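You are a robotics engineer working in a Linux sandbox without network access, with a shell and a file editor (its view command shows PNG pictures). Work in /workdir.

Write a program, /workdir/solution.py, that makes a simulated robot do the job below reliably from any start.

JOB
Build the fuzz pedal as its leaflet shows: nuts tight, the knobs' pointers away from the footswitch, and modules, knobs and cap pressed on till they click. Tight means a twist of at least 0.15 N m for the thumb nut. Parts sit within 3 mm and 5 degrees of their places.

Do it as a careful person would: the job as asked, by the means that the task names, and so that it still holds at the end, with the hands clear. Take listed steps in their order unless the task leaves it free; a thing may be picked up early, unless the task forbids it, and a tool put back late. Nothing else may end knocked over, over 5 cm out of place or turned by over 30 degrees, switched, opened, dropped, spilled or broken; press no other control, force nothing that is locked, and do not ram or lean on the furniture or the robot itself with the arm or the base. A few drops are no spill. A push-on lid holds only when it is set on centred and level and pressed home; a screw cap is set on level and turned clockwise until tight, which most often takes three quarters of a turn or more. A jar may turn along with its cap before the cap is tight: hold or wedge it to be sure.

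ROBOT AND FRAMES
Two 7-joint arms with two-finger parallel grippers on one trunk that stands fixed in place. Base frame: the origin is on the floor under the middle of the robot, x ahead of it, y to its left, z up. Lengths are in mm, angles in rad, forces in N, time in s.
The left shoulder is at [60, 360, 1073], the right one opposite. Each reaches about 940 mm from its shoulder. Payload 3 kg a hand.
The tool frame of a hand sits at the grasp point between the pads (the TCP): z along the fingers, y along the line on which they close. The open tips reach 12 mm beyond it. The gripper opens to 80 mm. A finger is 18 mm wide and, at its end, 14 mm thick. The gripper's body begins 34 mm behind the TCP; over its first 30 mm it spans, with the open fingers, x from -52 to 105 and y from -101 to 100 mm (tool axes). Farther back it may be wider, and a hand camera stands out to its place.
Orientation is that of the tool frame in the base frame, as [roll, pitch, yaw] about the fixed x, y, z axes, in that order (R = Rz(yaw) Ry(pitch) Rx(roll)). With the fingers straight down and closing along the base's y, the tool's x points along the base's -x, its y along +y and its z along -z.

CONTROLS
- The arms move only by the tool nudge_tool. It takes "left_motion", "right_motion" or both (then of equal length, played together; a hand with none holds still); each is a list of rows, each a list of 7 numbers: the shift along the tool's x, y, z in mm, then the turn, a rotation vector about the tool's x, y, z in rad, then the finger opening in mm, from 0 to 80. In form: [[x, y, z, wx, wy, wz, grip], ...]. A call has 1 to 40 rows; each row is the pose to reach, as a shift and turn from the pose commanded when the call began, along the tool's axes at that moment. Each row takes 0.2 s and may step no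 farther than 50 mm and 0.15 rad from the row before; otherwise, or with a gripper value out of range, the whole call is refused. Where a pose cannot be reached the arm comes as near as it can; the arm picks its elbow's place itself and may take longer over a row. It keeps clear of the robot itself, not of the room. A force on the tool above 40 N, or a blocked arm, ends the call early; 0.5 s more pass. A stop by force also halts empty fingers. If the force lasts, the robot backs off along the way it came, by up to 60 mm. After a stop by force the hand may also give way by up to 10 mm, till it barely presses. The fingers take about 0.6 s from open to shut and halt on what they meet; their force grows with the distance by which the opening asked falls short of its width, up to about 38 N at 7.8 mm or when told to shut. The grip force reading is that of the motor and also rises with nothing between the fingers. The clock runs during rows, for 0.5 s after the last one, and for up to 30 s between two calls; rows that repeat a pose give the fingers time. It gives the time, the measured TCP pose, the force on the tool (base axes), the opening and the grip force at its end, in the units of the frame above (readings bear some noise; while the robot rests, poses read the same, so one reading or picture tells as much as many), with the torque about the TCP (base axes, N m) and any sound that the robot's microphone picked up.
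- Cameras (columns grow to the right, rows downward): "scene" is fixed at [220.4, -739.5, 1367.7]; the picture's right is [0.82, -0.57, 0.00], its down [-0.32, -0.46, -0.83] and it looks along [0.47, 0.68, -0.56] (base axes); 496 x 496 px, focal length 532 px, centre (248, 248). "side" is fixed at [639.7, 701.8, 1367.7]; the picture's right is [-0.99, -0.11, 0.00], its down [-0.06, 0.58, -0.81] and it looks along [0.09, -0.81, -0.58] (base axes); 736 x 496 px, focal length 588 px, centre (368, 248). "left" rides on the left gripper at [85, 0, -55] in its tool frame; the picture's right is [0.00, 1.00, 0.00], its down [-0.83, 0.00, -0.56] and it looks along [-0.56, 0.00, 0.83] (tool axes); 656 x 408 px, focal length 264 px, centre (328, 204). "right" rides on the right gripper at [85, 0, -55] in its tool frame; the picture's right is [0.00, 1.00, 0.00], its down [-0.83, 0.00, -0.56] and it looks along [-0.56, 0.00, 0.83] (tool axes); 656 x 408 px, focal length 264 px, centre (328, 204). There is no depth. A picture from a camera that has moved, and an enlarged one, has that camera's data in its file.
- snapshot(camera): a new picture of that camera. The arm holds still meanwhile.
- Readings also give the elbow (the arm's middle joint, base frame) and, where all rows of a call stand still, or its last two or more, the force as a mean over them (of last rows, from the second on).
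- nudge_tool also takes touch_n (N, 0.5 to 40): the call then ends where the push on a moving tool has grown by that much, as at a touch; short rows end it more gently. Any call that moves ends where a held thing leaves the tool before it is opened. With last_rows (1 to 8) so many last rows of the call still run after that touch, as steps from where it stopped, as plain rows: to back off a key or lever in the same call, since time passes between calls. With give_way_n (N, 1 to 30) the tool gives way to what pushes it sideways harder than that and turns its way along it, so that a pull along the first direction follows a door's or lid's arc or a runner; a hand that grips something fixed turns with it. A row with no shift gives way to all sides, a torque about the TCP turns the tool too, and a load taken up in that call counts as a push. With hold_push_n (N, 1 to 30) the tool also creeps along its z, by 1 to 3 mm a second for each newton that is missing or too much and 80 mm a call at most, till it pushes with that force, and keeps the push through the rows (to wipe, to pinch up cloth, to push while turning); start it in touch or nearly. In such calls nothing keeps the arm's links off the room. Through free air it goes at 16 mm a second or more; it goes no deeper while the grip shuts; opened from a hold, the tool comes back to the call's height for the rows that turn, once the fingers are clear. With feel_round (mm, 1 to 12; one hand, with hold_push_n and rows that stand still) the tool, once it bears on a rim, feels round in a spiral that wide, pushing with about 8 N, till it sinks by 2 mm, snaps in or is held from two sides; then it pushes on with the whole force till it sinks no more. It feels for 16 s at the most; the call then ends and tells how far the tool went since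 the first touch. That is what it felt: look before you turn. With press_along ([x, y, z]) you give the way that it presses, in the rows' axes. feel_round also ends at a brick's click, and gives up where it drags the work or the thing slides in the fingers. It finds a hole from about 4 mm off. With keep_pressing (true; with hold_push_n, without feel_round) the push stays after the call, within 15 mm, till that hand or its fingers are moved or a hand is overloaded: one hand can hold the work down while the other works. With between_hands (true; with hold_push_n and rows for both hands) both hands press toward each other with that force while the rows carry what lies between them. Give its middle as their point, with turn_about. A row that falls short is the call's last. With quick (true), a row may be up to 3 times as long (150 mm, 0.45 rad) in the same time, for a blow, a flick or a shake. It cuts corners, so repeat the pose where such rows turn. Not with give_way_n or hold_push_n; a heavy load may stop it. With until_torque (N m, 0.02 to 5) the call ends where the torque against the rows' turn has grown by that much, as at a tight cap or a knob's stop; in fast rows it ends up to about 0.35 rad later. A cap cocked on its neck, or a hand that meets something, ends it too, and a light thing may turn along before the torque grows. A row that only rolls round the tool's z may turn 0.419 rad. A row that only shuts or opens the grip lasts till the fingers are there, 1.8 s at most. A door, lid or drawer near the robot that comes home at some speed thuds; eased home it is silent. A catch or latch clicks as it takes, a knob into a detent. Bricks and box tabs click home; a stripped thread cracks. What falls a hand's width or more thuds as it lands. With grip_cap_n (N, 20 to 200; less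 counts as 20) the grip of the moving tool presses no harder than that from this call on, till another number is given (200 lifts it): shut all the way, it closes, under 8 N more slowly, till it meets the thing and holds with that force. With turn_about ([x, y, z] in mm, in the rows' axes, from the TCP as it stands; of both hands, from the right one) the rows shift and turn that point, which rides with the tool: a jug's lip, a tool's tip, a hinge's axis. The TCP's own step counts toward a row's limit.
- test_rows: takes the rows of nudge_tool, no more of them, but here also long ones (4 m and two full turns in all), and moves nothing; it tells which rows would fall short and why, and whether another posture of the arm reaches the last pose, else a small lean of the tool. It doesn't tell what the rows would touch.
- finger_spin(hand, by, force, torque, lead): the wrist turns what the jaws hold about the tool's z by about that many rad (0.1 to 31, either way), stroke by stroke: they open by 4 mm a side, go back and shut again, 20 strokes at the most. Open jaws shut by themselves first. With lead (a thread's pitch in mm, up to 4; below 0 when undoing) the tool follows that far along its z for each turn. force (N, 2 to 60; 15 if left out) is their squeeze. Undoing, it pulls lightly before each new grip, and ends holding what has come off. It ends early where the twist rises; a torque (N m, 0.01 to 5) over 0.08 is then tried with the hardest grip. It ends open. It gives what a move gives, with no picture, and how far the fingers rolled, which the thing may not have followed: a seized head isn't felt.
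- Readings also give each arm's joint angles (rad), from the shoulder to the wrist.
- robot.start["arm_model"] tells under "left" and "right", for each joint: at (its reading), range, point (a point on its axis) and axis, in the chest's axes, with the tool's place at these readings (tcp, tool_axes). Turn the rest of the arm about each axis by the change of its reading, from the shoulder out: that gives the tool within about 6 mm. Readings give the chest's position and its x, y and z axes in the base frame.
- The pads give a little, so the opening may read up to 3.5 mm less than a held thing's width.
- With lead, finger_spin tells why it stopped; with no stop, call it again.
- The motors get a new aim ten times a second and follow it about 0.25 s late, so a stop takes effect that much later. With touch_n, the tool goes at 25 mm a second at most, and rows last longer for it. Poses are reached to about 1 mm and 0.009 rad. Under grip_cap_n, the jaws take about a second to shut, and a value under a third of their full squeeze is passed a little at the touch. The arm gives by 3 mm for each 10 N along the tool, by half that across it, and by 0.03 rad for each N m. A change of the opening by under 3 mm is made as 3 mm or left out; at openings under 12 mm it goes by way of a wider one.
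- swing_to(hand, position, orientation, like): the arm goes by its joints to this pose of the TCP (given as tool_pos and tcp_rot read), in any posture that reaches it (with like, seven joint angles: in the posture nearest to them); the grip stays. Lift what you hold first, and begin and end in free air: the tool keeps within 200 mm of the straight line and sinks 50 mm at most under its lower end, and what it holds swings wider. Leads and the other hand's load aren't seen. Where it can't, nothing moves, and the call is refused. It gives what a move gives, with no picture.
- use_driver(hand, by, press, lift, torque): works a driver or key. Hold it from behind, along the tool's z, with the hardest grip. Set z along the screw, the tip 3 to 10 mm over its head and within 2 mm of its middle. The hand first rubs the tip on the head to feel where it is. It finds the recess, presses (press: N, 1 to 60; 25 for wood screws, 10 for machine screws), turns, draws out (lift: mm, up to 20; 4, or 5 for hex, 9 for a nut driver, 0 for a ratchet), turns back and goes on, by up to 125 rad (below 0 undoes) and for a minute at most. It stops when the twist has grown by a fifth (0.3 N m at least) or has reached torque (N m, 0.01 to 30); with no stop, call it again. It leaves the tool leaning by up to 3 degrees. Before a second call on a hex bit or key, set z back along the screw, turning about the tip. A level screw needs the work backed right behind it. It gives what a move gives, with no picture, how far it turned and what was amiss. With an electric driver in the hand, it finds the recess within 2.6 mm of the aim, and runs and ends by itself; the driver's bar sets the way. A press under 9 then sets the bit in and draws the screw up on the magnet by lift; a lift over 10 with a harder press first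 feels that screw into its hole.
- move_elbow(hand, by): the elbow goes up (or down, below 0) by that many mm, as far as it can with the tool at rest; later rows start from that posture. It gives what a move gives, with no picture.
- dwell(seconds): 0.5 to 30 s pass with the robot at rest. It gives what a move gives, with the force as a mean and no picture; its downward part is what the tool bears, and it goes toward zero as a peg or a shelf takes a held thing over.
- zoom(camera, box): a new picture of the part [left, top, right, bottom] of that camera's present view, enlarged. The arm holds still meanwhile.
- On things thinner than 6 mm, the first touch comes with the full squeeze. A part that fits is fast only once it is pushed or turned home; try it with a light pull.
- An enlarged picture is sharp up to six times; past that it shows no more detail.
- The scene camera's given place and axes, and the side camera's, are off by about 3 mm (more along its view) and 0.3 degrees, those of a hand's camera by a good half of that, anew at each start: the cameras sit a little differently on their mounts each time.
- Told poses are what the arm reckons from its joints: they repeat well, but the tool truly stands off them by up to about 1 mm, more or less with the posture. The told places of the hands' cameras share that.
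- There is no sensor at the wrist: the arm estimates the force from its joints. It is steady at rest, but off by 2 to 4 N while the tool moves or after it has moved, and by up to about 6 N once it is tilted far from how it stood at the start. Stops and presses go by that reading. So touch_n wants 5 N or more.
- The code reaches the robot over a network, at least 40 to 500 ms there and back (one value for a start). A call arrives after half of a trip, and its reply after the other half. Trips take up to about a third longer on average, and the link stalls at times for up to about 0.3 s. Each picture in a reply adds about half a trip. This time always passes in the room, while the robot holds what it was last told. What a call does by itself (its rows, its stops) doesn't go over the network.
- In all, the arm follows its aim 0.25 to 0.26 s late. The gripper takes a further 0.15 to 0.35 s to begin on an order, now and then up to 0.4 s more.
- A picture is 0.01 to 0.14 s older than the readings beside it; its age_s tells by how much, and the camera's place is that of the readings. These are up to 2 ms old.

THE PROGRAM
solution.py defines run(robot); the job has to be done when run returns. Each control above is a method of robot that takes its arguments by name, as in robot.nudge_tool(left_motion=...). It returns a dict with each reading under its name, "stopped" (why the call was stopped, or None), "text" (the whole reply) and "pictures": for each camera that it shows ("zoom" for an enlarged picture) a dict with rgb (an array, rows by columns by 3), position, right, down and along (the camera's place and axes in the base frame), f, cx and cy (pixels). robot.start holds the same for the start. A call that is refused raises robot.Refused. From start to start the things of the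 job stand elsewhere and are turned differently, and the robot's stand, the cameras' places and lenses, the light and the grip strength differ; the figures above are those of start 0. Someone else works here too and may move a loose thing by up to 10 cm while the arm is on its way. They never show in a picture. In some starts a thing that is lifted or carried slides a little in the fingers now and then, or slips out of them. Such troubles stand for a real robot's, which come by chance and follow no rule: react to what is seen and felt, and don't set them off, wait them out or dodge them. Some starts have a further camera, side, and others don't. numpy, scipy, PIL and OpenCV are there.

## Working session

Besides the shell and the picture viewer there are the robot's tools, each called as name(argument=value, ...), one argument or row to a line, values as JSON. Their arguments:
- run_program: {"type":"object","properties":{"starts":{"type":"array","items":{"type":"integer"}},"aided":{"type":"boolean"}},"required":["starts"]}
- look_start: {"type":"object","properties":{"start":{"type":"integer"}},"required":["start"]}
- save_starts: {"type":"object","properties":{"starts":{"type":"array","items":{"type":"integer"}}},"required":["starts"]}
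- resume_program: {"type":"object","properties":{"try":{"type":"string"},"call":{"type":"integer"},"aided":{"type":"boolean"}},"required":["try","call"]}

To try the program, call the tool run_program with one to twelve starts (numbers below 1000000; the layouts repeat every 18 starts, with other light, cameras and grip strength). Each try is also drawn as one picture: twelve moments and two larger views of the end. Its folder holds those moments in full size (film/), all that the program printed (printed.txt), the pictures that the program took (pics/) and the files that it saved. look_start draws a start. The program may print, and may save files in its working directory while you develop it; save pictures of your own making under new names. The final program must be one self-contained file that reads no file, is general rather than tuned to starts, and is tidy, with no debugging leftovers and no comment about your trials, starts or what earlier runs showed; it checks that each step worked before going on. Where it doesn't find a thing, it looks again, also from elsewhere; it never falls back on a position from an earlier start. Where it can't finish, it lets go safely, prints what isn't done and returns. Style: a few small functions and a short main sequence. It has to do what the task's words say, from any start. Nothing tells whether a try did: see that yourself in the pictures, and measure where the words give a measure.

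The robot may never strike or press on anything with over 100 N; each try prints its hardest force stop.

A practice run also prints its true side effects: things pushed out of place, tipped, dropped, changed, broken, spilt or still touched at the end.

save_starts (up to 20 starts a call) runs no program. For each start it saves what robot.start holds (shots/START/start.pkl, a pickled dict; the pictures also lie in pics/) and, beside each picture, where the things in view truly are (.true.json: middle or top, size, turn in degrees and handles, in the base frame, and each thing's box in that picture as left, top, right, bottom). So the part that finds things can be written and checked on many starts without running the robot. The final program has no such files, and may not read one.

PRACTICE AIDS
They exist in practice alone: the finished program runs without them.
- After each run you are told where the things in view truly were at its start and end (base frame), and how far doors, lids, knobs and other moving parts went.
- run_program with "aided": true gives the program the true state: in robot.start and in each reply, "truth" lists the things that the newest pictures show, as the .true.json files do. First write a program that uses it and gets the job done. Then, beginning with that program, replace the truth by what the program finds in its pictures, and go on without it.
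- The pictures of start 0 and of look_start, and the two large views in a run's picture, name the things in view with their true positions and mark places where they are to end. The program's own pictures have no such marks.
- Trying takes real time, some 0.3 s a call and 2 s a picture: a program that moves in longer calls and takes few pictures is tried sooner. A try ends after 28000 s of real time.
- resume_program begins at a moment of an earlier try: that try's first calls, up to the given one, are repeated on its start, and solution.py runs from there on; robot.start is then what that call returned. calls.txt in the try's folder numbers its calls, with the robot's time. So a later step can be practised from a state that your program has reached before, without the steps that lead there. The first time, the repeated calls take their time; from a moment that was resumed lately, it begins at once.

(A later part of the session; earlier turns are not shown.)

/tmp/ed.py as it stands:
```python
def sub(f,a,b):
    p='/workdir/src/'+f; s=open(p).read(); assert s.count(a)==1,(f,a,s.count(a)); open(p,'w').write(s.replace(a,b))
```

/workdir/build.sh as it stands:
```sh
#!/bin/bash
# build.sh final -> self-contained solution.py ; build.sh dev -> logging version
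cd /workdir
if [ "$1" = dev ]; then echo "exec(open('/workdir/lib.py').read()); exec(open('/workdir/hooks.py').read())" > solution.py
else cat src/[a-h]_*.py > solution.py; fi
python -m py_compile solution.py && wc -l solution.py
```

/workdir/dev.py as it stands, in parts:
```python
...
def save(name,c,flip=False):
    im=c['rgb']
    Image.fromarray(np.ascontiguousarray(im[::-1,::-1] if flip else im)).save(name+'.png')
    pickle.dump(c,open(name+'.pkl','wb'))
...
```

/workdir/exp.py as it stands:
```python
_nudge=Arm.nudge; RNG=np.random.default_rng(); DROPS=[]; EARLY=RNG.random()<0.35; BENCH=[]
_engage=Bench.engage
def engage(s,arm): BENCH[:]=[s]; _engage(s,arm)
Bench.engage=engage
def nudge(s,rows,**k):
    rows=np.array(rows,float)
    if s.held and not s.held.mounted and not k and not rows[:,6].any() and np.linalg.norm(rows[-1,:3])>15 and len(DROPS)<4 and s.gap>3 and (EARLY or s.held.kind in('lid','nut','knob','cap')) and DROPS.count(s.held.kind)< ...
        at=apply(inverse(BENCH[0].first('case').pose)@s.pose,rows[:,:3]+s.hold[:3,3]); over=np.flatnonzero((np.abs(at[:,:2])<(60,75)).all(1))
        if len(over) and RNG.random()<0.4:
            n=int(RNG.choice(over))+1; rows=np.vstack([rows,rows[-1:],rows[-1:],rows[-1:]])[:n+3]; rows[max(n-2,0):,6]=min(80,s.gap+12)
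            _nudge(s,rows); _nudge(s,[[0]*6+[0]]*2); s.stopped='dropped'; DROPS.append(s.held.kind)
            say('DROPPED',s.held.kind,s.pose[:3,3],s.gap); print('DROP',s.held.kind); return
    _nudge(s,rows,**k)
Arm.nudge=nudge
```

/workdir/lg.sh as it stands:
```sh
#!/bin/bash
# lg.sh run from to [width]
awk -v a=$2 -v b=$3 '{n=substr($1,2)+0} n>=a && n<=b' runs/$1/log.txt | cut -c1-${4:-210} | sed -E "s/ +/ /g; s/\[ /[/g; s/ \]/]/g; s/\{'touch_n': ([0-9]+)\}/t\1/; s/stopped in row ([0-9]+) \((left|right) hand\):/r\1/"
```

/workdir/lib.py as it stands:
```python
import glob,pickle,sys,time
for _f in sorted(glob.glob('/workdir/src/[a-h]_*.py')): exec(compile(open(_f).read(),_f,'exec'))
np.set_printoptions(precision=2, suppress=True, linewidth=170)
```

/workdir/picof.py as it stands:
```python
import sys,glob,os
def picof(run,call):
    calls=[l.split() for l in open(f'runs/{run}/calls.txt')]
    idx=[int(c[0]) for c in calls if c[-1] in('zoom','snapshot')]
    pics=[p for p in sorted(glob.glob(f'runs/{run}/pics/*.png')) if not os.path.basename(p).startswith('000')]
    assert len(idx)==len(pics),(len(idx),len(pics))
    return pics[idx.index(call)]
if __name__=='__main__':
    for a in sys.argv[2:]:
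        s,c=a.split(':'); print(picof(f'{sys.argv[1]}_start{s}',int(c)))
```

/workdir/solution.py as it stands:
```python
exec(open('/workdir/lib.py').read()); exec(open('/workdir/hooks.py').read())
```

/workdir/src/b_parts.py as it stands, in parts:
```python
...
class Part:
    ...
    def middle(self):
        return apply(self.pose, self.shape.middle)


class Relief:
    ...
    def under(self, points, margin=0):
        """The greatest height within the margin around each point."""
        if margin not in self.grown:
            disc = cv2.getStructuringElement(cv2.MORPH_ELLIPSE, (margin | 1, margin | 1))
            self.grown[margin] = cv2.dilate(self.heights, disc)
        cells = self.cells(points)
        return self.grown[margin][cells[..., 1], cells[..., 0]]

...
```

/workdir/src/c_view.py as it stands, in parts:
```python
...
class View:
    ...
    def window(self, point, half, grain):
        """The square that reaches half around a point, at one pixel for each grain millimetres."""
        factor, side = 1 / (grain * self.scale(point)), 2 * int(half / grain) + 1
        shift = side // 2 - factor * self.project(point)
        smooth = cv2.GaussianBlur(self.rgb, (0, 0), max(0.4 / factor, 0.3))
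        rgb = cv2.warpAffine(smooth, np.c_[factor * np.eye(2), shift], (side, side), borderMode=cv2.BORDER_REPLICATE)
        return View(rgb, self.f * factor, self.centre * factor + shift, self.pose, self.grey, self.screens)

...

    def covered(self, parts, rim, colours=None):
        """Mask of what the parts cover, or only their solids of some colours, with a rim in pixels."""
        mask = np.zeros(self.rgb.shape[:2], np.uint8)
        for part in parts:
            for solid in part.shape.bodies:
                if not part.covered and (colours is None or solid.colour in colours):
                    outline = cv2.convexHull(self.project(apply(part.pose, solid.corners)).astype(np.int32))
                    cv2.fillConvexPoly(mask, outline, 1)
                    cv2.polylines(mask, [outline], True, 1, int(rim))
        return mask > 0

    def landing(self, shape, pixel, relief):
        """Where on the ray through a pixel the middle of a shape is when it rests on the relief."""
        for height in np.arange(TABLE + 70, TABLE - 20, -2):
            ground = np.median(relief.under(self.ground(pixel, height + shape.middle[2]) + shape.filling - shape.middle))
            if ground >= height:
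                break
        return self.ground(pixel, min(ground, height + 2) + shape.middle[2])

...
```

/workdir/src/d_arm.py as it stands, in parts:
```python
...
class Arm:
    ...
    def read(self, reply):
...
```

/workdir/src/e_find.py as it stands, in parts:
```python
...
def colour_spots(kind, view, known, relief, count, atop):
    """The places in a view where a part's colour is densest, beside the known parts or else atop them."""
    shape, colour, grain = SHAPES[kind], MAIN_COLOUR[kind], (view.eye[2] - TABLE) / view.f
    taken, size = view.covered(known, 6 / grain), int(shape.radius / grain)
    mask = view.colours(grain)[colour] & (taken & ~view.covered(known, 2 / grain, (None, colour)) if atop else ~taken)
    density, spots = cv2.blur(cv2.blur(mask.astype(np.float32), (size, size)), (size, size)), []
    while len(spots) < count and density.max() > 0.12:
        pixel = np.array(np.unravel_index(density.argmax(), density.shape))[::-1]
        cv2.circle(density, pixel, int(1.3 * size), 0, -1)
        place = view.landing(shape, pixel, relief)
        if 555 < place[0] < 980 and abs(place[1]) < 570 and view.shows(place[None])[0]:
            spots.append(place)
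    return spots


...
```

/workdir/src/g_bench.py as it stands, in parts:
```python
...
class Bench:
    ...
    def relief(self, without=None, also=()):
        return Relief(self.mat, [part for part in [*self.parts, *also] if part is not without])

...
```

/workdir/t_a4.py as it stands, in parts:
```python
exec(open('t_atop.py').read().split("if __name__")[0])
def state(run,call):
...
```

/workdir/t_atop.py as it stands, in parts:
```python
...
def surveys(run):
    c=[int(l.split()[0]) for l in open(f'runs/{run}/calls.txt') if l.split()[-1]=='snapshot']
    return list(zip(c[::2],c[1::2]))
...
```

```bash
cd /workdir && sed -i 's/def covered(self, parts/def mask_of(self, parts/; s/view\.covered(/view.mask_of(/g' src/c_view.py src/e_find.py && grep -n "mask_of" src/* && (DUE=1 timeout 560 python t_a4.py 069_start28 069_start29 069_start27 > o1.txt 2>&1 & DUE=1 timeout 560 python t_a4.py 069_start34 069_start33 069_start19 > o2.txt 2>&1; wait); cut -c1-230 o1.txt o2.txt
```

```text
src/c_view.py:55:    def mask_of(self, parts, rim, colours=None):
src/e_find.py:30:    taken, size = view.mask_of(known, 6 / grain), int(shape.radius / grain)
src/e_find.py:31:    mask = view.colours(grain)[colour] & (taken & ~view.mask_of(known, 2 / grain, (None, colour)) if atop else ~taken)
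069_start28 218 due yellow: [1.87 1.76s 1.49] 6s
069_start28 338 due lid: [2.06] 2s
069_start28 392 due nut: [1.96 1.58 1.22] 12s
069_start28 576 due knob: knob NEW 1.16 [612.  79. 756.] l0 was (array([613.,  75., 773.]), 25.8); [1.86 1.40 1.16 1.14 0.95] 20s
069_start28 633 due knob: knob NEW 1.19 [613.  82. 757.] l0 was (array([730.,  56., 817.]), 0.1); [1.74s 1.19 1.19 1.05] 15s
069_start28 681 due knob: knob NEW 1.19 [616.  59. 757.] l0 was (array([617.,  56., 758.]), 82.8); [1.19 1.18 1.01] 11s
069_start28 709 due knob: [1.18 1.17 1.12] 11s
069_start28 747 due knob: knob NEW 1.17 [614.  82. 757.] l0 was (array([614.,  49., 757.]), 113.7); [1.17 1.14 1.04] 12s
069_start28 813 due knob: knob NEW 1.47 [736.  54. 799.] l0 was (array([731.,  37., 817.]), 0.1); [1.47 1.13 0.97] 12s
069_start28 833 due knob: knob NEW 1.45 [736.  54. 800.] l0 was (array([727.,  -2., 810.]), 9.1); [1.45 1.12 0.98] 11s
069_start29 28 due battery: [2.09 0.98] 1s
069_start29 219 due lid: [] 0s
069_start29 453 due knob: knob NEW 1.27 [675.  50. 800.] l90 was (array([721., -19., 799.]), 0.3); knob NEW 1.27 [714.  65. 802.] l90 was (array([721., -19., 799.]), 0.3); knob NEW 1.22 [671.  66. 801.] l90 was (array([721., -19.,
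069_start29 483 due knob: knob NEW 1.47 [676. 135. 756.] l90 was (array([726.,  69., 800.]), 89.7); knob NEW 0.92 [656. 155. 756.] l0 was (array([726.,  69., 800.]), 89.7); knob NEW 0.89 [682.  63. 799.] l0 was (array([726.,  69.,
069_start29 563 due knob: knob NEW 1.04 [609.   2. 757.] l89 was (array([609., -23., 756.]), 0.2); [1.82 1.29 1.04 0.79 0.75] 10s
069_start29 643 due knob: knob NEW 0.79 [ 787. -252.  757.] l90 was (array([ 651., -155.,  756.]), 0.2); [1.78 1.24 0.79 0.79 0.78] 9s
069_start29 723 due knob: knob NEW 1.12 [606. -22. 756.] l94 was (array([609., -23., 756.]), 0.2); knob NEW 1.06 [727.  70. 797.] l88 was (array([736.,  75., 797.]), 0.1); knob NEW 0.79 [ 788. -251.  757.] l90 was (array([ 652., -
069_start29 921 due cap: cap NEW 1.07 [586. -69. 762.] l85 was (array([658., -85., 753.]), 0.2); [1.07 0.88 0.74] 6s
069_start29 984 due cap: cap NEW 1.95 [ 664. -102.  754.] l0 was (array([601., -71., 753.]), 0.2); [1.95 1.32 1.32] 6s
069_start27 49 due battery: [2.01 1.08] 1s
069_start27 107 due battery: [2.17 1.08] 1s
069_start27 348 due nut: [1.95 1.88] 2s
069_start27 469 due nut: [1.94] 2s
069_start27 674 due cap: [1.92 0.75 0.57] 6s
069_start34 111 due red: [2.23 1.04 0.91] 10s
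069_start34 342 due nut: [1.67s 0.54] 10s
069_start34 447 due knob: knob NEW 1.06 [714.  56. 800.] l89 was (array([711.,  63., 800.]), 90.2); [1.99 1.93 1.06 0.90 0.90] 21s
069_start34 478 due knob: knob NEW 1.11 [606.  23. 757.] l0 was (array([606.,   5., 756.]), 0.1); [1.95 1.38 1.11 1.02 0.90] 21s
069_start34 571 due knob: knob NEW 0.96 [696.  16. 800.] l90 was (array([712.,  63., 801.]), 90.0); [1.93 1.07 0.96 0.90 0.90] 21s
069_start34 626 due knob: knob NEW 1.04 [702.   2. 800.] l90 was (array([696.,   6., 800.]), 90.4); knob NEW 1.02 [715.  57. 800.] l89 was (array([719.,  45., 812.]), 2.3); [1.04 1.02 0.89 0.89] 17s
069_start34 663 due knob: knob NEW 1.23 [713. 114. 757.] l0 was (array([713., 109., 757.]), 90.2); knob NEW 0.98 [ 610. -164.  757.] l0 was (array([699.,   3., 800.]), 90.3); [1.23 0.98 0.96 0.86] 17s
069_start34 685 due knob: knob NEW 1.23 [712. 111. 757.] l90 was (array([721.,  47., 816.]), 3.1); [1.23 0.97 0.90 0.87] 17s
069_start34 722 due knob: knob NEW 0.92 [709.   3. 800.] l90 was (array([702.,   7., 800.]), 90.2); [1.31 0.92 0.91 0.88] 17s
069_start34 745 due knob: knob NEW 1.30 [712. 111. 757.] l90 was (array([726.,  44., 802.]), 4.5); knob NEW 0.93 [ 612. -166.  757.] l0 was (array([702.,   4., 800.]), 90.3); [1.30 0.93 0.93 0.88] 17s
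069_start33 204 due red: [2.26 1.55s 1.06] 9s
069_start33 512 due knob: [1.82 1.56 0.93 0.90] 16s
069_start19 92 due board: [1.70] 2s
069_start19 286 due lid: [2.17] 1s
069_start19 342 due nut: [2.19 1.64] 6s
069_start19 363 due nut: [2.07 1.66] 7s
069_start19 393 due nut: [2.25 1.67] 6s
069_start19 587 due knob: [1.32 0.86 0.61] 12s
069_start19 635 due knob: [1.13 0.99 0.98] 11s
069_start19 663 due knob: [1.15 1.01 0.85] 11s
```

```bash
cd /workdir && cat > t_a5.py <<'EOF'
exec(open('t_a4.py').read().split("if __name__")[0].replace("exec(open('t_atop.py').read().split(\"","pass #")) if False else None
src=open('t_atop.py').read().split("if __name__")[0]; exec(src)
ims=[]
for a in sys.argv[1:]:
    run,c=a.split(':'); c0,c1=next(s for s in surveys(run) if int(c) in s)
    row=[]
    for v in sorted((view_at(run,c) for c in (c0,c1)),key=lambda v:-v.eye[1]):
        row.append(v.window(np.array([690,20*np.sign(v.eye[1]),770.]),150,0.6).rgb)
    ims.append(np.hstack(row))
Image.fromarray(np.vstack(ims)).save('v/a.jpg',quality=90)
EOF
python t_a5.py 069_start28:681 069_start19:587 069_start29:723
```

```text
(no output)
```

View /workdir/v/a.jpg

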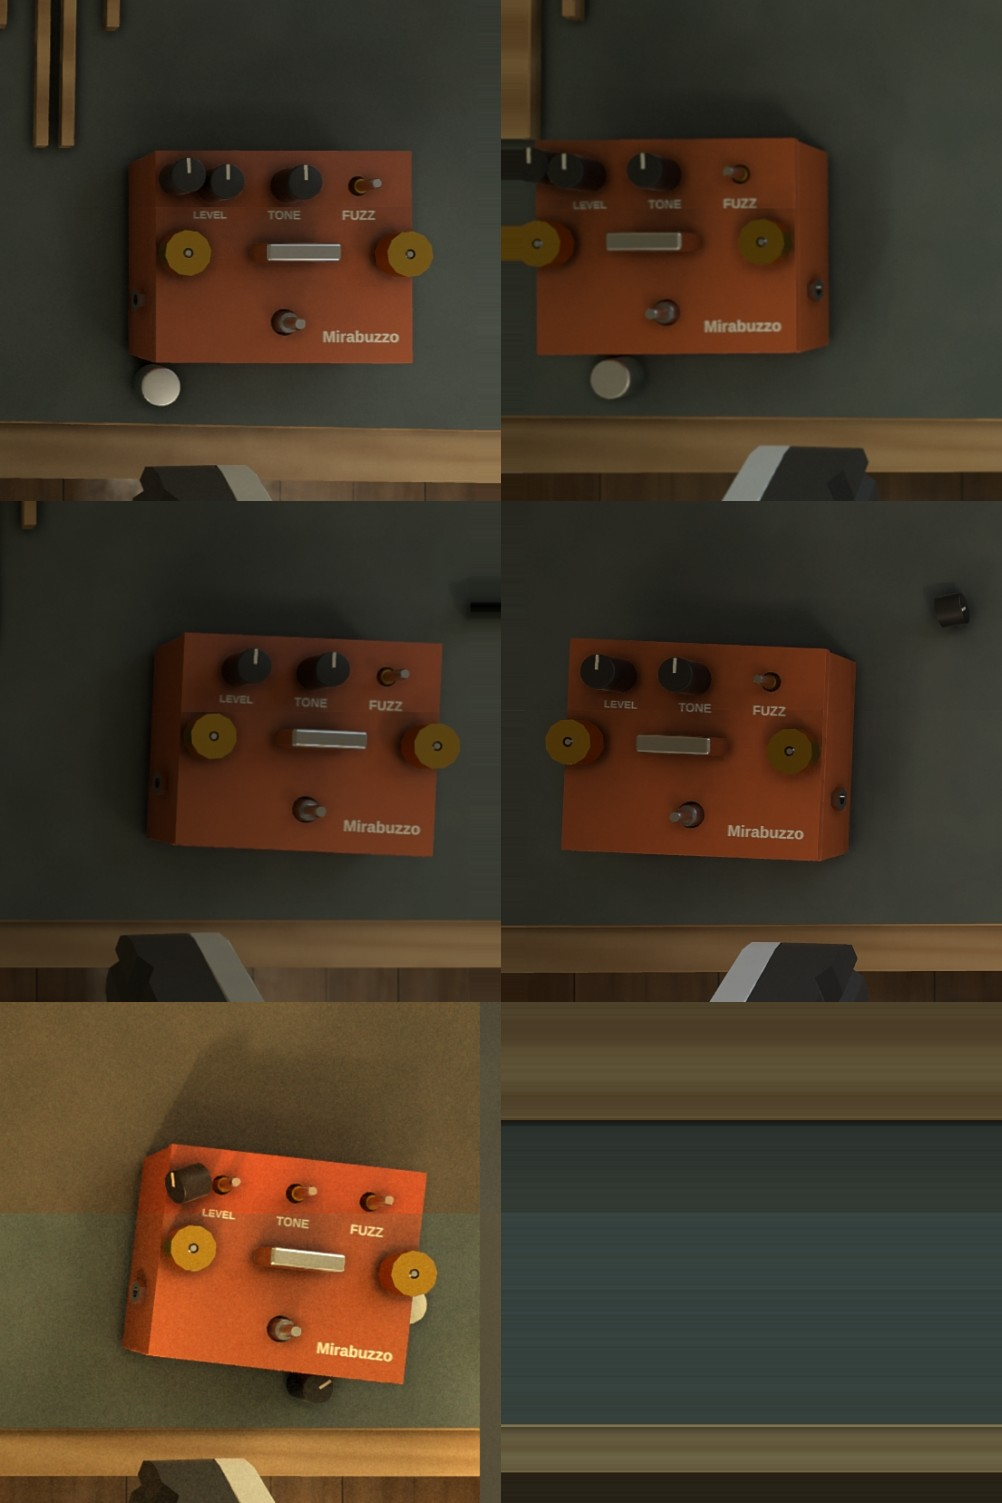

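```bash
cd /workdir && grep -n snapshot runs/069_start29/calls.txt | tr '\n' ';'; echo; ./lg.sh 069_start29 714 735 230 | grep -v locate | head -40
```

```text
4:4 9.9 s snapshot;12:12 23.6 s snapshot;28:28 85.7 s snapshot;34:34 95.2 s snapshot;219:219 534.6 s snapshot;225:225 544.0 s snapshot;453:453 1116.2 s snapshot;459:459 1125.7 s snapshot;483:483 1196.2 s snapshot;489:489 1205.5 s snapshot;563:563 1429.7 s snapshot;569:569 1439.4 s snapshot;643:643 1665.2 s snapshot;649:649 1674.8 s snapshot;723:723 1901.3 s snapshot;729:729 1911.0 s snapshot;921:921 2347.4 s snapshot;927:927 2356.8 s snapshot;984:984 2497.2 s snapshot;990:990 2506.7 s snapshot;
[714 1880s] r 4 [653.9 -153.99 773.19] e [0.62 0.26 0.01] [-2. -1. 3.] F [0.7 0.2 0.8] g 0.0 17.7 q 
[715 1882s] r 5 [654.1 -154.29 766.09] e [0.82 -0.04 -0.09] [-2. -1. 3.] F [-1. 0.3 0.9] g 0.0 17.7 t9 q 
[716 1885s] r 8 [653.7 -154.19 763.49] e [0.42 0.06 3.31] [-1. -3. -5.] F [-0.9 0.1 0.9] g 0.0 17.7 t7 r7 TOUCH q 
[717 1886s] r 2 [653.7 -154.29 763.39] e [0. -0.1 -0.1] [-0. 0. -0.] F [-1. 0.2 0.] g 25.7 25.8 q 
[718 1889s] r 6 [653.7 -154.19 787.99] e [0. 0.1 -0.4] [-0. 0. -0.] F [-0.1 1.1 -1.4] g 25.7 25.8 q 
[719 1891s] r 6 [653.8 -153.79 900.39] e [0.1 0.4 0.39] [-0. 0. -0.] F [-0.7 -0.2 0.8] g 25.7 25.8 q 
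[720 1893s] r 4 [654.3 -153.79 960.49] e [0.5 0. 0.49] [-2. 2. 8.] F [0.4 1.7 0.1] g 80.0 79.6 q 
[721 1898s] r 20 [644.4 -220.69 1036.69] e [1.1 -0.58 -0.35] [-2. -2. 1.] F [0.8 2.6 -1.3] g 80.0 79.6 q [0.5 0. -0.2 -0.3 0.4 -2.]
[722 1901s] r 8 [640. -239.29 1059.89] e [0. 0.71 -0.11] [-2. -2. 5.] F [0.6 2.3 -1.9] g 80.0 79.6 q 
[728 1910s] l 21 [639.76 239.63 1060.61] e [-0.24 -0.37 0.61] [0. 1. -3.] F [-1.6 1.2 -1.2] g 80.0 80.0 q [0.1 -0. 0. -0.4 0.2 -2.6]
[733 1910s] SURVEY mat [752.77 34.46 748.02] yaw 0.0 lean 0.0
[733 1910s] case [683.46 12.14 776.17] yaw -6.6 lean 0.2 True
[733 1910s] board [684.97 11.97 782.21] yaw -6.6 lean 0.2 True
[733 1910s] battery [656.94 53.48 762.92] yaw -6.6 lean 0.2 True
[733 1910s] red [701.75 31.17 771.46] yaw 161.7 lean 179.8 True
[733 1910s] yellow [696.91 -10.55 771.44] yaw 173.4 lean 0.2 True
[733 1910s] lid [683.47 12.14 778.47] yaw -6.6 lean 0.2 True
[733 1910s] nut [678.56 -48.2 796.68] yaw -6.6 lean 0.2 True
[733 1910s] nut [692.5 71.99 796.73] yaw -6.6 lean 0.2 True
[733 1910s] cap [660.02 -82.24 753.23] yaw 1.1 lean 0.1 
[733 1910s] knob [652.08 -155.59 756.7] yaw -178.4 lean 0.2 
[733 1910s] knob [608.69 -23.4 755.74] yaw -58.6 lean 0.2 
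[733 1910s] knob [735.55 75.3 797.48] yaw -121.5 lean 0.1 
[733 1910s] TAKE knob [735.55 75.3 797.48]
[734 1939s] r 21 [540.61 -429.65 999.97] e [0.61 0.35 -0.03] [1. -1. 3.] F [0.6 1.5 -0.7] g 80.0 79.6 q [0.2 -0.1 -0.3 -0. 0.9 -1.3]
[735 1942s] l 13 [736.13 74.72 871.28] e [0.57 -0.59 0.84] [-3. -1. 1.] F [-0.8 0. -0.3] g 24.8 25.1 q [0.3 0.8 0.1 -0.1 1. -1.9]
```

```bash
cd /workdir && mv exp.py exp_drops.py && ./build.sh final && awk 'length>120{print FILENAME": "FNR": "length}' solution.py; python -m pyflakes solution.py 2>/dev/null; python - <<'EOF'
import ast,re
s=open('/workdir/solution.py').read(); t=ast.parse(s)
names=[n.name for n in ast.walk(t) if isinstance(n,(ast.FunctionDef,ast.ClassDef))]+[x.id for n in t.body if isinstance(n,ast.Assign) for y in n.targets for x in ast.walk(y) if isinstance(x,ast.Name)]
print([n for n in names if len(re.findall(r'\b'+n+r'\b',s))<2])
print(sorted([(n.end_lineno-n.lineno,n.name) for n in ast.walk(t) if isinstance(n,ast.FunctionDef)])[-6:])
EOF
grep -n "print\|open(" solution.py
```

```text
1632 solution.py
solution.py: 464: 121
['run']
[(16, 'find_parts'), (20, 'sweep'), (21, 'take'), (26, 'fit'), (27, 'insert'), (30, 'locate')]
1629:        print(f"Stopped: {reason}. Not done:", ", ".join(kind for kind, _ in to_mount) or "putting the pedal back")
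```

```bash
cd /workdir && python - <<'EOF'
exec(open('/tmp/ed.py').read())
sub('c_view.py','''        for height in np.arange(TABLE + 70, TABLE - 20, -2):
            ground = np.median(relief.under(self.ground(pixel, height + shape.middle[2]) + shape.filling - shape.middle))
''','''        body = shape.filling - shape.middle
        for height in np.arange(TABLE + 70, TABLE - 20, -2):
            ground = np.median(relief.under(self.ground(pixel, height + shape.middle[2]) + body))
''')
EOF
./build.sh final && awk 'length>120{print FILENAME": "FNR": "length}' solution.py; cp solution.py solution_070.py
```

```text
1633 solution.py
```

run_program(
  starts=[96,97,98,99,100,101,102,103,104,105,106,107],
)

```text
start 96: the program ran to its end; ended at 1171 s after 535 calls; force stops 0; side effects: none; picture: runs/070_start96/film.png
truly, at the start (base frame, mm): nine volt battery middle [759.0, 325.0, 757.0], turned 164.0 degrees; circuit board middle [628.0, 313.0, 770.0], turned 165.0 degrees; pedal lid middle [823.0, -259.0, 767.0], turned -90.0 degrees; red clipping module middle [665.0, -45.0, 754.0], turned -179.0 degrees; yellow clipping module middle [606.0, 158.0, 754.0], turned -155.0 degrees; thumb nut middle [834.0, 137.0, 754.0], turned -150.0 degrees; thumb nut middle [644.0, -197.0, 754.0], turned 175.0 degrees; pedal knob middle [625.0, -263.0, 756.0], turned -113.0 degrees; pedal knob middle [616.0, -47.0, 756.0], turned -179.0 degrees; pedal knob middle [732.0, -277.0, 756.0], turned -64.0 degrees; footswitch cap middle [784.0, -153.0, 754.0], turned -23.0 degrees; pedal board middle [753.0, -14.0, 748.0], turned -90.0 degrees; pedal case middle [808.0, -14.0, 776.0], turned -90.0 degrees
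truly, at the end (base frame, mm): nine volt battery middle [778.0, 24.0, 763.0], turned -90.0 degrees; circuit board middle [808.0, -14.0, 782.0], turned -90.0 degrees; pedal lid middle [806.0, -14.0, 798.0], turned -90.0 degrees; red clipping module middle [823.0, 7.0, 771.0], turned -89.0 degrees; yellow clipping module middle [823.0, -35.0, 771.0], turned -90.0 degrees; thumb nut middle [809.0, -75.0, 797.0], turned 138.0 degrees; thumb nut middle [809.0, 46.0, 797.0], turned 163.0 degrees; pedal knob middle [847.0, 28.0, 801.0], turned -89.0 degrees; pedal knob middle [847.0, -56.0, 801.0], turned -89.0 degrees; pedal knob middle [847.0, -14.0, 801.0], turned -88.0 degrees; footswitch cap middle [770.0, -14.0, 801.0], turned -3.0 degrees

start 97: the program ran to its end; ended at 1180 s after 652 calls; force stops 1, the hardest at 40 N; side effects: none; picture: runs/070_start97/film.png
truly, at the start (base frame, mm): nine volt battery middle [749.0, 367.0, 757.0], turned -31.0 degrees; circuit board middle [898.0, 339.0, 776.0], turned 3.0 degrees; pedal lid middle [640.0, 94.0, 759.0], turned -173.0 degrees; red clipping module middle [873.0, 230.0, 754.0], turned 71.0 degrees; yellow clipping module middle [678.0, -2.0, 754.0], turned 53.0 degrees; thumb nut middle [617.0, -111.0, 754.0], turned 166.0 degrees; thumb nut middle [600.0, 380.0, 754.0], turned -8.0 degrees; pedal knob middle [869.0, -29.0, 756.0], turned 91.0 degrees; pedal knob middle [718.0, -3.0, 756.0], turned 127.0 degrees; pedal knob middle [752.0, -245.0, 756.0], turned 179.0 degrees; footswitch cap middle [632.0, -34.0, 754.0], turned -31.0 degrees; pedal board middle [753.0, 86.0, 748.0], turned -90.0 degrees; pedal case middle [808.0, 86.0, 776.0], turned -90.0 degrees
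truly, at the end (base frame, mm): nine volt battery middle [777.0, 123.0, 763.0], turned -90.0 degrees; circuit board middle [810.0, 85.0, 782.0], turned -90.0 degrees; pedal lid middle [808.0, 85.0, 798.0], turned -90.0 degrees; red clipping module middle [824.0, 106.0, 771.0], turned -90.0 degrees; yellow clipping module middle [824.0, 64.0, 771.0], turned -90.0 degrees; thumb nut middle [810.0, 145.0, 797.0], turned 162.0 degrees; thumb nut middle [810.0, 24.0, 797.0], turned -81.0 degrees; pedal knob middle [848.0, 43.0, 801.0], turned -89.0 degrees; pedal knob middle [848.0, 127.0, 801.0], turned -90.0 degrees; pedal knob middle [848.0, 85.0, 801.0], turned -89.0 degrees; footswitch cap middle [771.0, 85.0, 801.0], turned -125.0 degrees

start 98: the program ran to its end; ended at 1434 s after 640 calls; force stops 0; side effects: none; picture: runs/070_start98/film.png
truly, at the start (base frame, mm): nine volt battery middle [652.0, 439.0, 757.0], turned -86.0 degrees; circuit board middle [763.0, 397.0, 770.0], turned -39.0 degrees; pedal lid middle [803.0, -165.0, 767.0], turned -59.0 degrees; red clipping module middle [630.0, 33.0, 754.0], turned -72.0 degrees; yellow clipping module middle [696.0, 33.0, 754.0], turned -115.0 degrees; thumb nut middle [847.0, 231.0, 754.0], turned -38.0 degrees; thumb nut middle [609.0, 176.0, 754.0], turned -1.0 degrees; pedal knob middle [610.0, -149.0, 756.0], turned 159.0 degrees; pedal knob middle [641.0, -83.0, 756.0], turned 71.0 degrees; pedal knob middle [695.0, -295.0, 751.0], turned 38.0 degrees; footswitch cap middle [689.0, -30.0, 754.0], turned -22.0 degrees; pedal board middle [753.0, 86.0, 748.0], turned -90.0 degrees; pedal case middle [808.0, 86.0, 776.0], turned -90.0 degrees
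truly, at the end (base frame, mm): nine volt battery middle [649.0, 59.0, 763.0], turned -96.0 degrees; circuit board middle [676.0, 18.0, 782.0], turned -95.0 degrees; pedal lid middle [675.0, 19.0, 798.0], turned -96.0 degrees; red clipping module middle [692.0, 38.0, 771.0], turned 85.0 degrees; yellow clipping module middle [688.0, -4.0, 771.0], turned -95.0 degrees; thumb nut middle [670.0, -42.0, 797.0], turned -124.0 degrees; thumb nut middle [682.0, 78.0, 797.0], turned -46.0 degrees; pedal knob middle [718.0, 57.0, 801.0], turned -94.0 degrees; pedal knob middle [714.0, 15.0, 801.0], turned -96.0 degrees; pedal knob middle [695.0, -296.0, 751.0], turned 40.0 degrees; footswitch cap middle [602.0, -95.0, 754.0], turned -51.0 degrees
Stopped: the knob is not where it was. Not done: knob, cap

start 99: the program ran to its end; ended at 1074 s after 559 calls; force stops 1, the hardest at 40 N; side effects: none; picture: runs/070_start99/film.png
truly, at the start (base frame, mm): nine volt battery middle [661.0, 270.0, 757.0], turned 98.0 degrees; circuit board middle [780.0, 296.0, 770.0], turned 13.0 degrees; pedal lid middle [823.0, -309.0, 767.0], turned -90.0 degrees; red clipping module middle [854.0, 97.0, 754.0], turned 66.0 degrees; yellow clipping module middle [635.0, -108.0, 754.0], turned -20.0 degrees; thumb nut middle [600.0, 272.0, 754.0], turned -46.0 degrees; thumb nut middle [759.0, -207.0, 754.0], turned -98.0 degrees; pedal knob middle [687.0, -193.0, 756.0], turned -53.0 degrees; pedal knob middle [620.0, -218.0, 756.0], turned -27.0 degrees; pedal knob middle [697.0, -453.0, 749.0], turned 180.0 degrees; footswitch cap middle [842.0, 42.0, 754.0], turned 5.0 degrees; pedal board middle [753.0, -64.0, 748.0], turned -90.0 degrees
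truly, at the end (base frame, mm): nine volt battery middle [778.0, -27.0, 763.0], turned -90.0 degrees; circuit board middle [809.0, -65.0, 782.0], turned -90.0 degrees; pedal lid middle [808.0, -63.0, 798.0], turned -90.0 degrees; red clipping module middle [824.0, -44.0, 771.0], turned 90.0 degrees; yellow clipping module middle [824.0, -86.0, 771.0], turned -90.0 degrees; thumb nut middle [809.0, -125.0, 797.0], turned -96.0 degrees; thumb nut middle [809.0, -4.0, 797.0], turned -116.0 degrees; pedal knob middle [848.0, -23.0, 801.0], turned -89.0 degrees; pedal knob middle [848.0, -65.0, 801.0], turned -91.0 degrees; pedal knob middle [848.0, -107.0, 801.0], turned -86.0 degrees; footswitch cap middle [771.0, -64.0, 801.0], turned -115.0 degrees

start 100: the program ran to its end; ended at 1037 s after 551 calls; force stops 0; side effects: none; picture: runs/070_start100/film.png
truly, at the start (base frame, mm): nine volt battery middle [644.0, 217.0, 757.0], turned -70.0 degrees; circuit board middle [774.0, 241.0, 770.0], turned 22.0 degrees; pedal lid middle [823.0, -359.0, 767.0], turned -90.0 degrees; red clipping module middle [646.0, -99.0, 754.0], turned 158.0 degrees; yellow clipping module middle [649.0, -154.0, 754.0], turned 2.0 degrees; thumb nut middle [671.0, -358.0, 754.0], turned 38.0 degrees; thumb nut middle [606.0, -4.0, 754.0], turned 3.0 degrees; pedal knob middle [852.0, -8.0, 756.0], turned 155.0 degrees; pedal knob middle [691.0, -193.0, 756.0], turned -22.0 degrees; pedal knob middle [717.0, -394.0, 756.0], turned 19.0 degrees; footswitch cap middle [606.0, 65.0, 754.0], turned -95.0 degrees; pedal board middle [753.0, -114.0, 748.0], turned -90.0 degrees
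truly, at the end (base frame, mm): nine volt battery middle [775.0, -76.0, 763.0], turned -90.0 degrees; circuit board middle [807.0, -114.0, 782.0], turned -90.0 degrees; pedal lid middle [806.0, -113.0, 798.0], turned -90.0 degrees; red clipping module middle [822.0, -93.0, 771.0], turned -90.0 degrees; yellow clipping module middle [822.0, -135.0, 771.0], turned -90.0 degrees; thumb nut middle [808.0, -54.0, 797.0], turned 43.0 degrees; thumb nut middle [808.0, -175.0, 797.0], turned -15.0 degrees; pedal knob middle [846.0, -72.0, 801.0], turned -90.0 degrees; pedal knob middle [846.0, -114.0, 801.0], turned -92.0 degrees; pedal knob middle [846.0, -156.0, 801.0], turned -91.0 degrees; footswitch cap middle [769.0, -114.0, 801.0], turned -62.0 degrees

start 101: the program ran to its end; ended at 1055 s after 448 calls; force stops 0; side effects: none; picture: runs/070_start101/film.png
truly, at the start (base frame, mm): nine volt battery middle [818.0, 388.0, 757.0], turned 32.0 degrees; circuit board middle [825.0, 281.0, 778.0], turned -90.0 degrees; pedal lid middle [755.0, -180.0, 766.0], turned 7.0 degrees; red clipping module middle [637.0, 33.0, 754.0], turned -66.0 degrees; yellow clipping module middle [745.0, 267.0, 754.0], turned -160.0 degrees; thumb nut middle [614.0, 127.0, 754.0], turned -69.0 degrees; thumb nut middle [617.0, 327.0, 754.0], turned -45.0 degrees; pedal knob middle [650.0, -152.0, 756.0], turned 94.0 degrees; pedal knob middle [609.0, -24.0, 756.0], turned -147.0 degrees; pedal knob middle [693.0, -306.0, 756.0], turned -37.0 degrees; footswitch cap middle [659.0, -81.0, 754.0], turned 95.0 degrees; pedal board middle [753.0, 36.0, 748.0], turned -90.0 degrees; pedal case middle [808.0, 36.0, 776.0], turned -90.0 degrees
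truly, at the end (base frame, mm): nine volt battery middle [776.0, 74.0, 763.0], turned -90.0 degrees; circuit board middle [808.0, 37.0, 782.0], turned -89.0 degrees; pedal lid middle [807.0, 37.0, 798.0], turned -90.0 degrees; red clipping module middle [822.0, 58.0, 771.0], turned 91.0 degrees; yellow clipping module middle [823.0, 16.0, 771.0], turned -89.0 degrees; thumb nut middle [808.0, 97.0, 797.0], turned -98.0 degrees; thumb nut middle [808.0, -24.0, 797.0], turned -90.0 degrees; pedal knob middle [847.0, -5.0, 801.0], turned -90.0 degrees; pedal knob middle [846.0, 79.0, 801.0], turned -89.0 degrees; pedal knob middle [846.0, 37.0, 801.0], turned -91.0 degrees; footswitch cap middle [769.0, 36.0, 801.0], turned 97.0 degrees

start 102: the program ran to its end; ended at 1372 s after 656 calls; force stops 1, the hardest at 40 N; side effects: none; picture: runs/070_start102/film.png
truly, at the start (base frame, mm): nine volt battery middle [627.0, 233.0, 757.0], turned 57.0 degrees; circuit board middle [839.0, 177.0, 778.0], turned 53.0 degrees; pedal lid middle [823.0, -309.0, 767.0], turned -90.0 degrees; red clipping module middle [641.0, 67.0, 754.0], turned -20.0 degrees; yellow clipping module middle [615.0, 184.0, 754.0], turned 107.0 degrees; thumb nut middle [861.0, 57.0, 754.0], turned -41.0 degrees; thumb nut middle [815.0, -200.0, 754.0], turned 0.0 degrees; pedal knob middle [608.0, -29.0, 756.0], turned -137.0 degrees; pedal knob middle [663.0, -100.0, 756.0], turned -57.0 degrees; pedal knob middle [712.0, -410.0, 756.0], turned 23.0 degrees; footswitch cap middle [718.0, -147.0, 754.0], turned -123.0 degrees; pedal board middle [753.0, -64.0, 748.0], turned -90.0 degrees; pedal case middle [808.0, -64.0, 776.0], turned -90.0 degrees
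truly, at the end (base frame, mm): nine volt battery middle [778.0, -28.0, 763.0], turned -90.0 degrees; circuit board middle [808.0, -65.0, 782.0], turned -90.0 degrees; pedal lid middle [808.0, -65.0, 798.0], turned -90.0 degrees; red clipping module middle [823.0, -44.0, 771.0], turned -90.0 degrees; yellow clipping module middle [823.0, -86.0, 771.0], turned -90.0 degrees; thumb nut middle [809.0, -126.0, 797.0], turned 127.0 degrees; thumb nut middle [809.0, -5.0, 797.0], turned -5.0 degrees; pedal knob middle [847.0, -107.0, 801.0], turned -89.0 degrees; pedal knob middle [847.0, -23.0, 801.0], turned -92.0 degrees; pedal knob middle [847.0, -65.0, 801.0], turned -90.0 degrees; footswitch cap middle [770.0, -65.0, 801.0], turned -91.0 degrees

start 103: the program ran to its end; ended at 846 s after 452 calls; force stops 0; side effects: none; picture: runs/070_start103/film.png
truly, at the start (base frame, mm): nine volt battery middle [688.0, 335.0, 757.0], turned -1.0 degrees; circuit board middle [828.0, 247.0, 778.0], turned 163.0 degrees; pedal lid middle [823.0, -259.0, 767.0], turned -90.0 degrees; red clipping module middle [607.0, 19.0, 754.0], turned -17.0 degrees; yellow clipping module middle [615.0, -87.0, 754.0], turned 73.0 degrees; thumb nut middle [689.0, -164.0, 754.0], turned -161.0 degrees; thumb nut middle [805.0, -144.0, 754.0], turned -174.0 degrees; pedal knob middle [716.0, -118.0, 756.0], turned 6.0 degrees; pedal knob middle [663.0, -268.0, 756.0], turned 85.0 degrees; pedal knob middle [733.0, -318.0, 756.0], turned -90.0 degrees; footswitch cap middle [600.0, -212.0, 754.0], turned 126.0 degrees; pedal board middle [753.0, -14.0, 748.0], turned -90.0 degrees; pedal case middle [808.0, -14.0, 776.0], turned -90.0 degrees
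truly, at the end (base frame, mm): nine volt battery middle [775.0, 22.0, 763.0], turned -90.0 degrees; circuit board middle [807.0, -16.0, 782.0], turned -91.0 degrees; pedal lid middle [806.0, -15.0, 798.0], turned -90.0 degrees; red clipping module middle [822.0, 5.0, 771.0], turned 89.0 degrees; yellow clipping module middle [821.0, -37.0, 771.0], turned -90.0 degrees; thumb nut middle [808.0, 44.0, 797.0], turned -164.0 degrees; thumb nut middle [807.0, -77.0, 797.0], turned 161.0 degrees; pedal knob middle [846.0, -16.0, 801.0], turned -91.0 degrees; pedal knob middle [845.0, -58.0, 801.0], turned -91.0 degrees; pedal knob middle [846.0, 26.0, 801.0], turned -90.0 degrees; footswitch cap middle [769.0, -16.0, 801.0], turned 143.0 degrees

start 104: the program ran to its end; ended at 1668 s after 763 calls; force stops 2, the hardest at 40 N; side effects: none; picture: runs/070_start104/film.png
truly, at the start (base frame, mm): nine volt battery middle [677.0, 290.0, 757.0], turned -16.0 degrees; circuit board middle [765.0, 392.0, 770.0], turned -93.0 degrees; pedal lid middle [823.0, -209.0, 767.0], turned -90.0 degrees; red clipping module middle [604.0, 61.0, 754.0], turned 155.0 degrees; yellow clipping module middle [632.0, 177.0, 754.0], turned -30.0 degrees; thumb nut middle [636.0, -100.0, 754.0], turned 163.0 degrees; thumb nut middle [608.0, -37.0, 754.0], turned -105.0 degrees; pedal knob middle [681.0, -82.0, 756.0], turned 73.0 degrees; pedal knob middle [799.0, -87.0, 756.0], turned 151.0 degrees; pedal knob middle [647.0, -287.0, 756.0], turned 143.0 degrees; footswitch cap middle [677.0, -167.0, 754.0], turned 39.0 degrees; pedal board middle [753.0, 36.0, 748.0], turned -90.0 degrees; pedal case middle [808.0, 36.0, 776.0], turned -90.0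 degrees
truly, at the end (base frame, mm): nine volt battery middle [778.0, 72.0, 763.0], turned -90.0 degrees; circuit board middle [809.0, 35.0, 782.0], turned -90.0 degrees; pedal lid middle [808.0, 35.0, 798.0], turned -90.0 degrees; red clipping module middle [823.0, 56.0, 771.0], turned 90.0 degrees; yellow clipping module middle [823.0, 14.0, 771.0], turned -90.0 degrees; thumb nut middle [810.0, 95.0, 797.0], turned 126.0 degrees; thumb nut middle [810.0, -26.0, 797.0], turned -144.0 degrees; pedal knob middle [847.0, -7.0, 801.0], turned -91.0 degrees; pedal knob middle [847.0, 35.0, 801.0], turned -90.0 degrees; pedal knob middle [847.0, 77.0, 801.0], turned -89.0 degrees; footswitch cap middle [770.0, 35.0, 801.0], turned 67.0 degrees

start 105: the program ran to its end; ended at 1718 s after 795 calls; force stops 0; side effects: none; picture: runs/070_start105/film.png
truly, at the start (base frame, mm): nine volt battery middle [760.0, 367.0, 757.0], turned -94.0 degrees; circuit board middle [879.0, 382.0, 777.0], turned -102.0 degrees; pedal lid middle [793.0, -99.0, 765.0], turned 177.0 degrees; red clipping module middle [770.0, 302.0, 754.0], turned 140.0 degrees; yellow clipping module middle [859.0, 249.0, 754.0], turned -8.0 degrees; thumb nut middle [660.0, 72.0, 754.0], turned 136.0 degrees; thumb nut middle [697.0, -4.0, 754.0], turned -18.0 degrees; pedal knob middle [606.0, 110.0, 756.0], turned -138.0 degrees; pedal knob middle [659.0, -67.0, 756.0], turned 54.0 degrees; pedal knob middle [768.0, -247.0, 756.0], turned -94.0 degrees; footswitch cap middle [617.0, -129.0, 754.0], turned -177.0 degrees; pedal board middle [753.0, 86.0, 748.0], turned -90.0 degrees; pedal case middle [808.0, 86.0, 776.0], turned -90.0 degrees
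truly, at the end (base frame, mm): nine volt battery middle [778.0, 123.0, 763.0], turned -91.0 degrees; circuit board middle [809.0, 85.0, 782.0], turned -90.0 degrees; pedal lid middle [809.0, 86.0, 798.0], turned -90.0 degrees; red clipping module middle [824.0, 106.0, 771.0], turned -90.0 degrees; yellow clipping module middle [824.0, 64.0, 771.0], turned 90.0 degrees; thumb nut middle [809.0, 25.0, 797.0], turned 166.0 degrees; thumb nut middle [810.0, 146.0, 797.0], turned -48.0 degrees; pedal knob middle [848.0, 127.0, 801.0], turned -89.0 degrees; pedal knob middle [848.0, 43.0, 801.0], turned -91.0 degrees; pedal knob middle [848.0, 85.0, 801.0], turned -90.0 degrees; footswitch cap middle [771.0, 86.0, 801.0], turned -145.0 degrees

start 106: the program ran to its end; ended at 1145 s after 565 calls; force stops 1, the hardest at 40 N; side effects: none; picture: runs/070_start106/film.png
truly, at the start (base frame, mm): nine volt battery middle [677.0, 204.0, 757.0], turned 133.0 degrees; circuit board middle [797.0, 270.0, 770.0], turned 130.0 degrees; pedal lid middle [823.0, -319.0, 767.0], turned 127.0 degrees; red clipping module middle [612.0, 152.0, 754.0], turned -91.0 degrees; yellow clipping module middle [848.0, 96.0, 754.0], turned -90.0 degrees; thumb nut middle [705.0, -280.0, 754.0], turned -3.0 degrees; thumb nut middle [785.0, -180.0, 754.0], turned -167.0 degrees; pedal knob middle [604.0, 7.0, 756.0], turned -59.0 degrees; pedal knob middle [647.0, -245.0, 756.0], turned -101.0 degrees; pedal knob middle [659.0, -381.0, 756.0], turned 170.0 degrees; footswitch cap middle [598.0, -157.0, 754.0], turned 127.0 degrees; pedal board middle [753.0, -64.0, 748.0], turned -90.0 degrees; pedal case middle [808.0, -64.0, 776.0], turned -90.0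 degrees
truly, at the end (base frame, mm): nine volt battery middle [776.0, -25.0, 763.0], turned -90.0 degrees; circuit board middle [807.0, -63.0, 782.0], turned -90.0 degrees; pedal lid middle [806.0, -63.0, 798.0], turned -90.0 degrees; red clipping module middle [822.0, -42.0, 771.0], turned 90.0 degrees; yellow clipping module middle [822.0, -84.0, 771.0], turned -90.0 degrees; thumb nut middle [808.0, -124.0, 797.0], turned -9.0 degrees; thumb nut middle [808.0, -3.0, 797.0], turned -162.0 degrees; pedal knob middle [846.0, -105.0, 801.0], turned -91.0 degrees; pedal knob middle [846.0, -21.0, 801.0], turned -91.0 degrees; pedal knob middle [846.0, -63.0, 801.0], turned -90.0 degrees; footswitch cap middle [769.0, -63.0, 801.0], turned 154.0 degrees

start 107: the program ran to its end; ended at 1121 s after 569 calls; force stops 0; side effects: none; picture: runs/070_start107/film.png
truly, at the start (base frame, mm): nine volt battery middle [720.0, 295.0, 757.0], turned -89.0 degrees; circuit board middle [864.0, 326.0, 777.0], turned 104.0 degrees; pedal lid middle [837.0, -147.0, 765.0], turned 2.0 degrees; red clipping module middle [613.0, 263.0, 754.0], turned 47.0 degrees; yellow clipping module middle [607.0, -93.0, 754.0], turned -15.0 degrees; thumb nut middle [621.0, 338.0, 754.0], turned 79.0 degrees; thumb nut middle [660.0, -195.0, 754.0], turned 76.0 degrees; pedal knob middle [618.0, -307.0, 756.0], turned 143.0 degrees; pedal knob middle [608.0, -135.0, 756.0], turned 44.0 degrees; pedal knob middle [739.0, -324.0, 756.0], turned 135.0 degrees; footswitch cap middle [617.0, 15.0, 754.0], turned 98.0 degrees; pedal board middle [753.0, 36.0, 748.0], turned -90.0 degrees; pedal case middle [808.0, 36.0, 776.0], turned -90.0 degrees
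truly, at the end (base frame, mm): nine volt battery middle [776.0, 74.0, 763.0], turned -90.0 degrees; circuit board middle [808.0, 36.0, 782.0], turned -90.0 degrees; pedal lid middle [806.0, 36.0, 798.0], turned -90.0 degrees; red clipping module middle [823.0, 57.0, 771.0], turned 90.0 degrees; yellow clipping module middle [823.0, 15.0, 771.0], turned 90.0 degrees; thumb nut middle [808.0, 97.0, 797.0], turned 7.0 degrees; thumb nut middle [808.0, -24.0, 797.0], turned 40.0 degrees; pedal knob middle [847.0, -6.0, 801.0], turned -89.0 degrees; pedal knob middle [847.0, 36.0, 801.0], turned -89.0 degrees; pedal knob middle [846.0, 78.0, 801.0], turned -89.0 degrees; footswitch cap middle [770.0, 36.0, 801.0], turned 98.0 degrees
```

```bash
cd /workdir && grep -n snapshot runs/070_start98/calls.txt | tr '\n' ';'; echo; sed -n '440,640p' runs/070_start98/calls.txt | grep -n zoom | tr '\n' ';' | cut -c1-1500; cat picof.py; ls runs/070_start98 runs/070_start98/pics | head -20
```

```text
4:4 8.2 s snapshot;12:12 17.4 s snapshot;485:485 971.2 s snapshot;491:491 977.1 s snapshot;541:541 1094.1 s snapshot;547:547 1100.0 s snapshot;561:561 1164.8 s snapshot;567:567 1170.7 s snapshot;581:581 1226.5 s snapshot;587:587 1232.4 s snapshot;601:601 1297.2 s snapshot;607:607 1303.1 s snapshot;621:621 1360.9 s snapshot;627:627 1366.8 s snapshot;
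6:445 895.9 s zoom;10:449 903.4 s zoom;12:451 906.0 s zoom;15:454 910.1 s zoom;19:458 915.3 s zoom;22:461 921.5 s zoom;23:462 921.7 s zoom;26:465 925.1 s zoom;27:466 925.3 s zoom;34:473 942.3 s zoom;35:474 942.9 s zoom;39:478 951.2 s zoom;41:480 958.0 s zoom;47:486 971.4 s zoom;48:487 971.6 s zoom;49:488 971.8 s zoom;50:489 972.0 s zoom;53:492 977.3 s zoom;54:493 977.5 s zoom;55:494 977.7 s zoom;56:495 977.9 s zoom;59:498 1012.1 s zoom;62:501 1019.6 s zoom;65:504 1023.6 s zoom;69:508 1029.0 s zoom;73:512 1037.8 s zoom;74:513 1038.0 s zoom;77:516 1041.3 s zoom;78:517 1041.5 s zoom;85:524 1058.7 s zoom;86:525 1059.4 s zoom;93:532 1070.2 s zoom;94:533 1071.0 s zoom;96:535 1075.9 s zoom;98:537 1083.1 s zoom;103:542 1094.2 s zoom;104:543 1094.5 s zoom;105:544 1094.6 s zoom;106:545 1094.8 s zoom;109:548 1100.2 s zoom;110:549 1100.4 s zoom;111:550 1100.5 s zoom;112:551 1100.7 s zoom;116:555 1143.0 s zoom;118:557 1151.4 s zoom;123:562 1165.0 s zoom;124:563 1165.2 s zoom;125:564 1165.4 s zoom;126:565 1165.6 s zoom;129:568 1170.9 s zoom;130:569 1171.1 s zoom;131:570 1171.3 s zoom;132:571 1171.5 s zoom;136:575 1204.8 s zoom;138:577 1213.4 s zoom;143:582 1226.7 s zoom;144:583 1226.9 s zoom;145:584 1227.1 s zoom;146:585 1227.3 s zoom;149:588 1232.6 s zoom;150:589 1232.8 s zoom;151:590 1233.0 s zoom;152:591 1233.2 s zoom;156:595 1272.4 s zoom;158:597 1282.0 s zoom;163:602 1297.5 s zoom;164:603 1297.7 s zoom;165:604 1297.8 s zoom;166:605 1298.0 s zoom;169:608 1303.3 s zoom;170:609 1303.5 s 
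import sys,glob,os
def picof(run,call):
    calls=[l.split() for l in open(f'runs/{run}/calls.txt')]
    idx=[int(c[0]) for c in calls if c[-1] in('zoom','snapshot')]
    pics=[p for p in sorted(glob.glob(f'runs/{run}/pics/*.png')) if not os.path.basename(p).startswith('000')]
    assert len(idx)==len(pics),(len(idx),len(pics))
    return pics[idx.index(call)]
if __name__=='__main__':
    for a in sys.argv[2:]:
        s,c=a.split(':'); print(picof(f'{sys.argv[1]}_start{s}',int(c)))
runs/070_start98:
calls.txt
film
film.png
pics
printed.txt
solution.py

runs/070_start98/pics:
000_left.json
000_left.png
000_right.json
000_right.png
000_scene.json
000_scene.png
000_side.json
000_side.png
004_zoom.json
004_zoom.png
005_left.json
```

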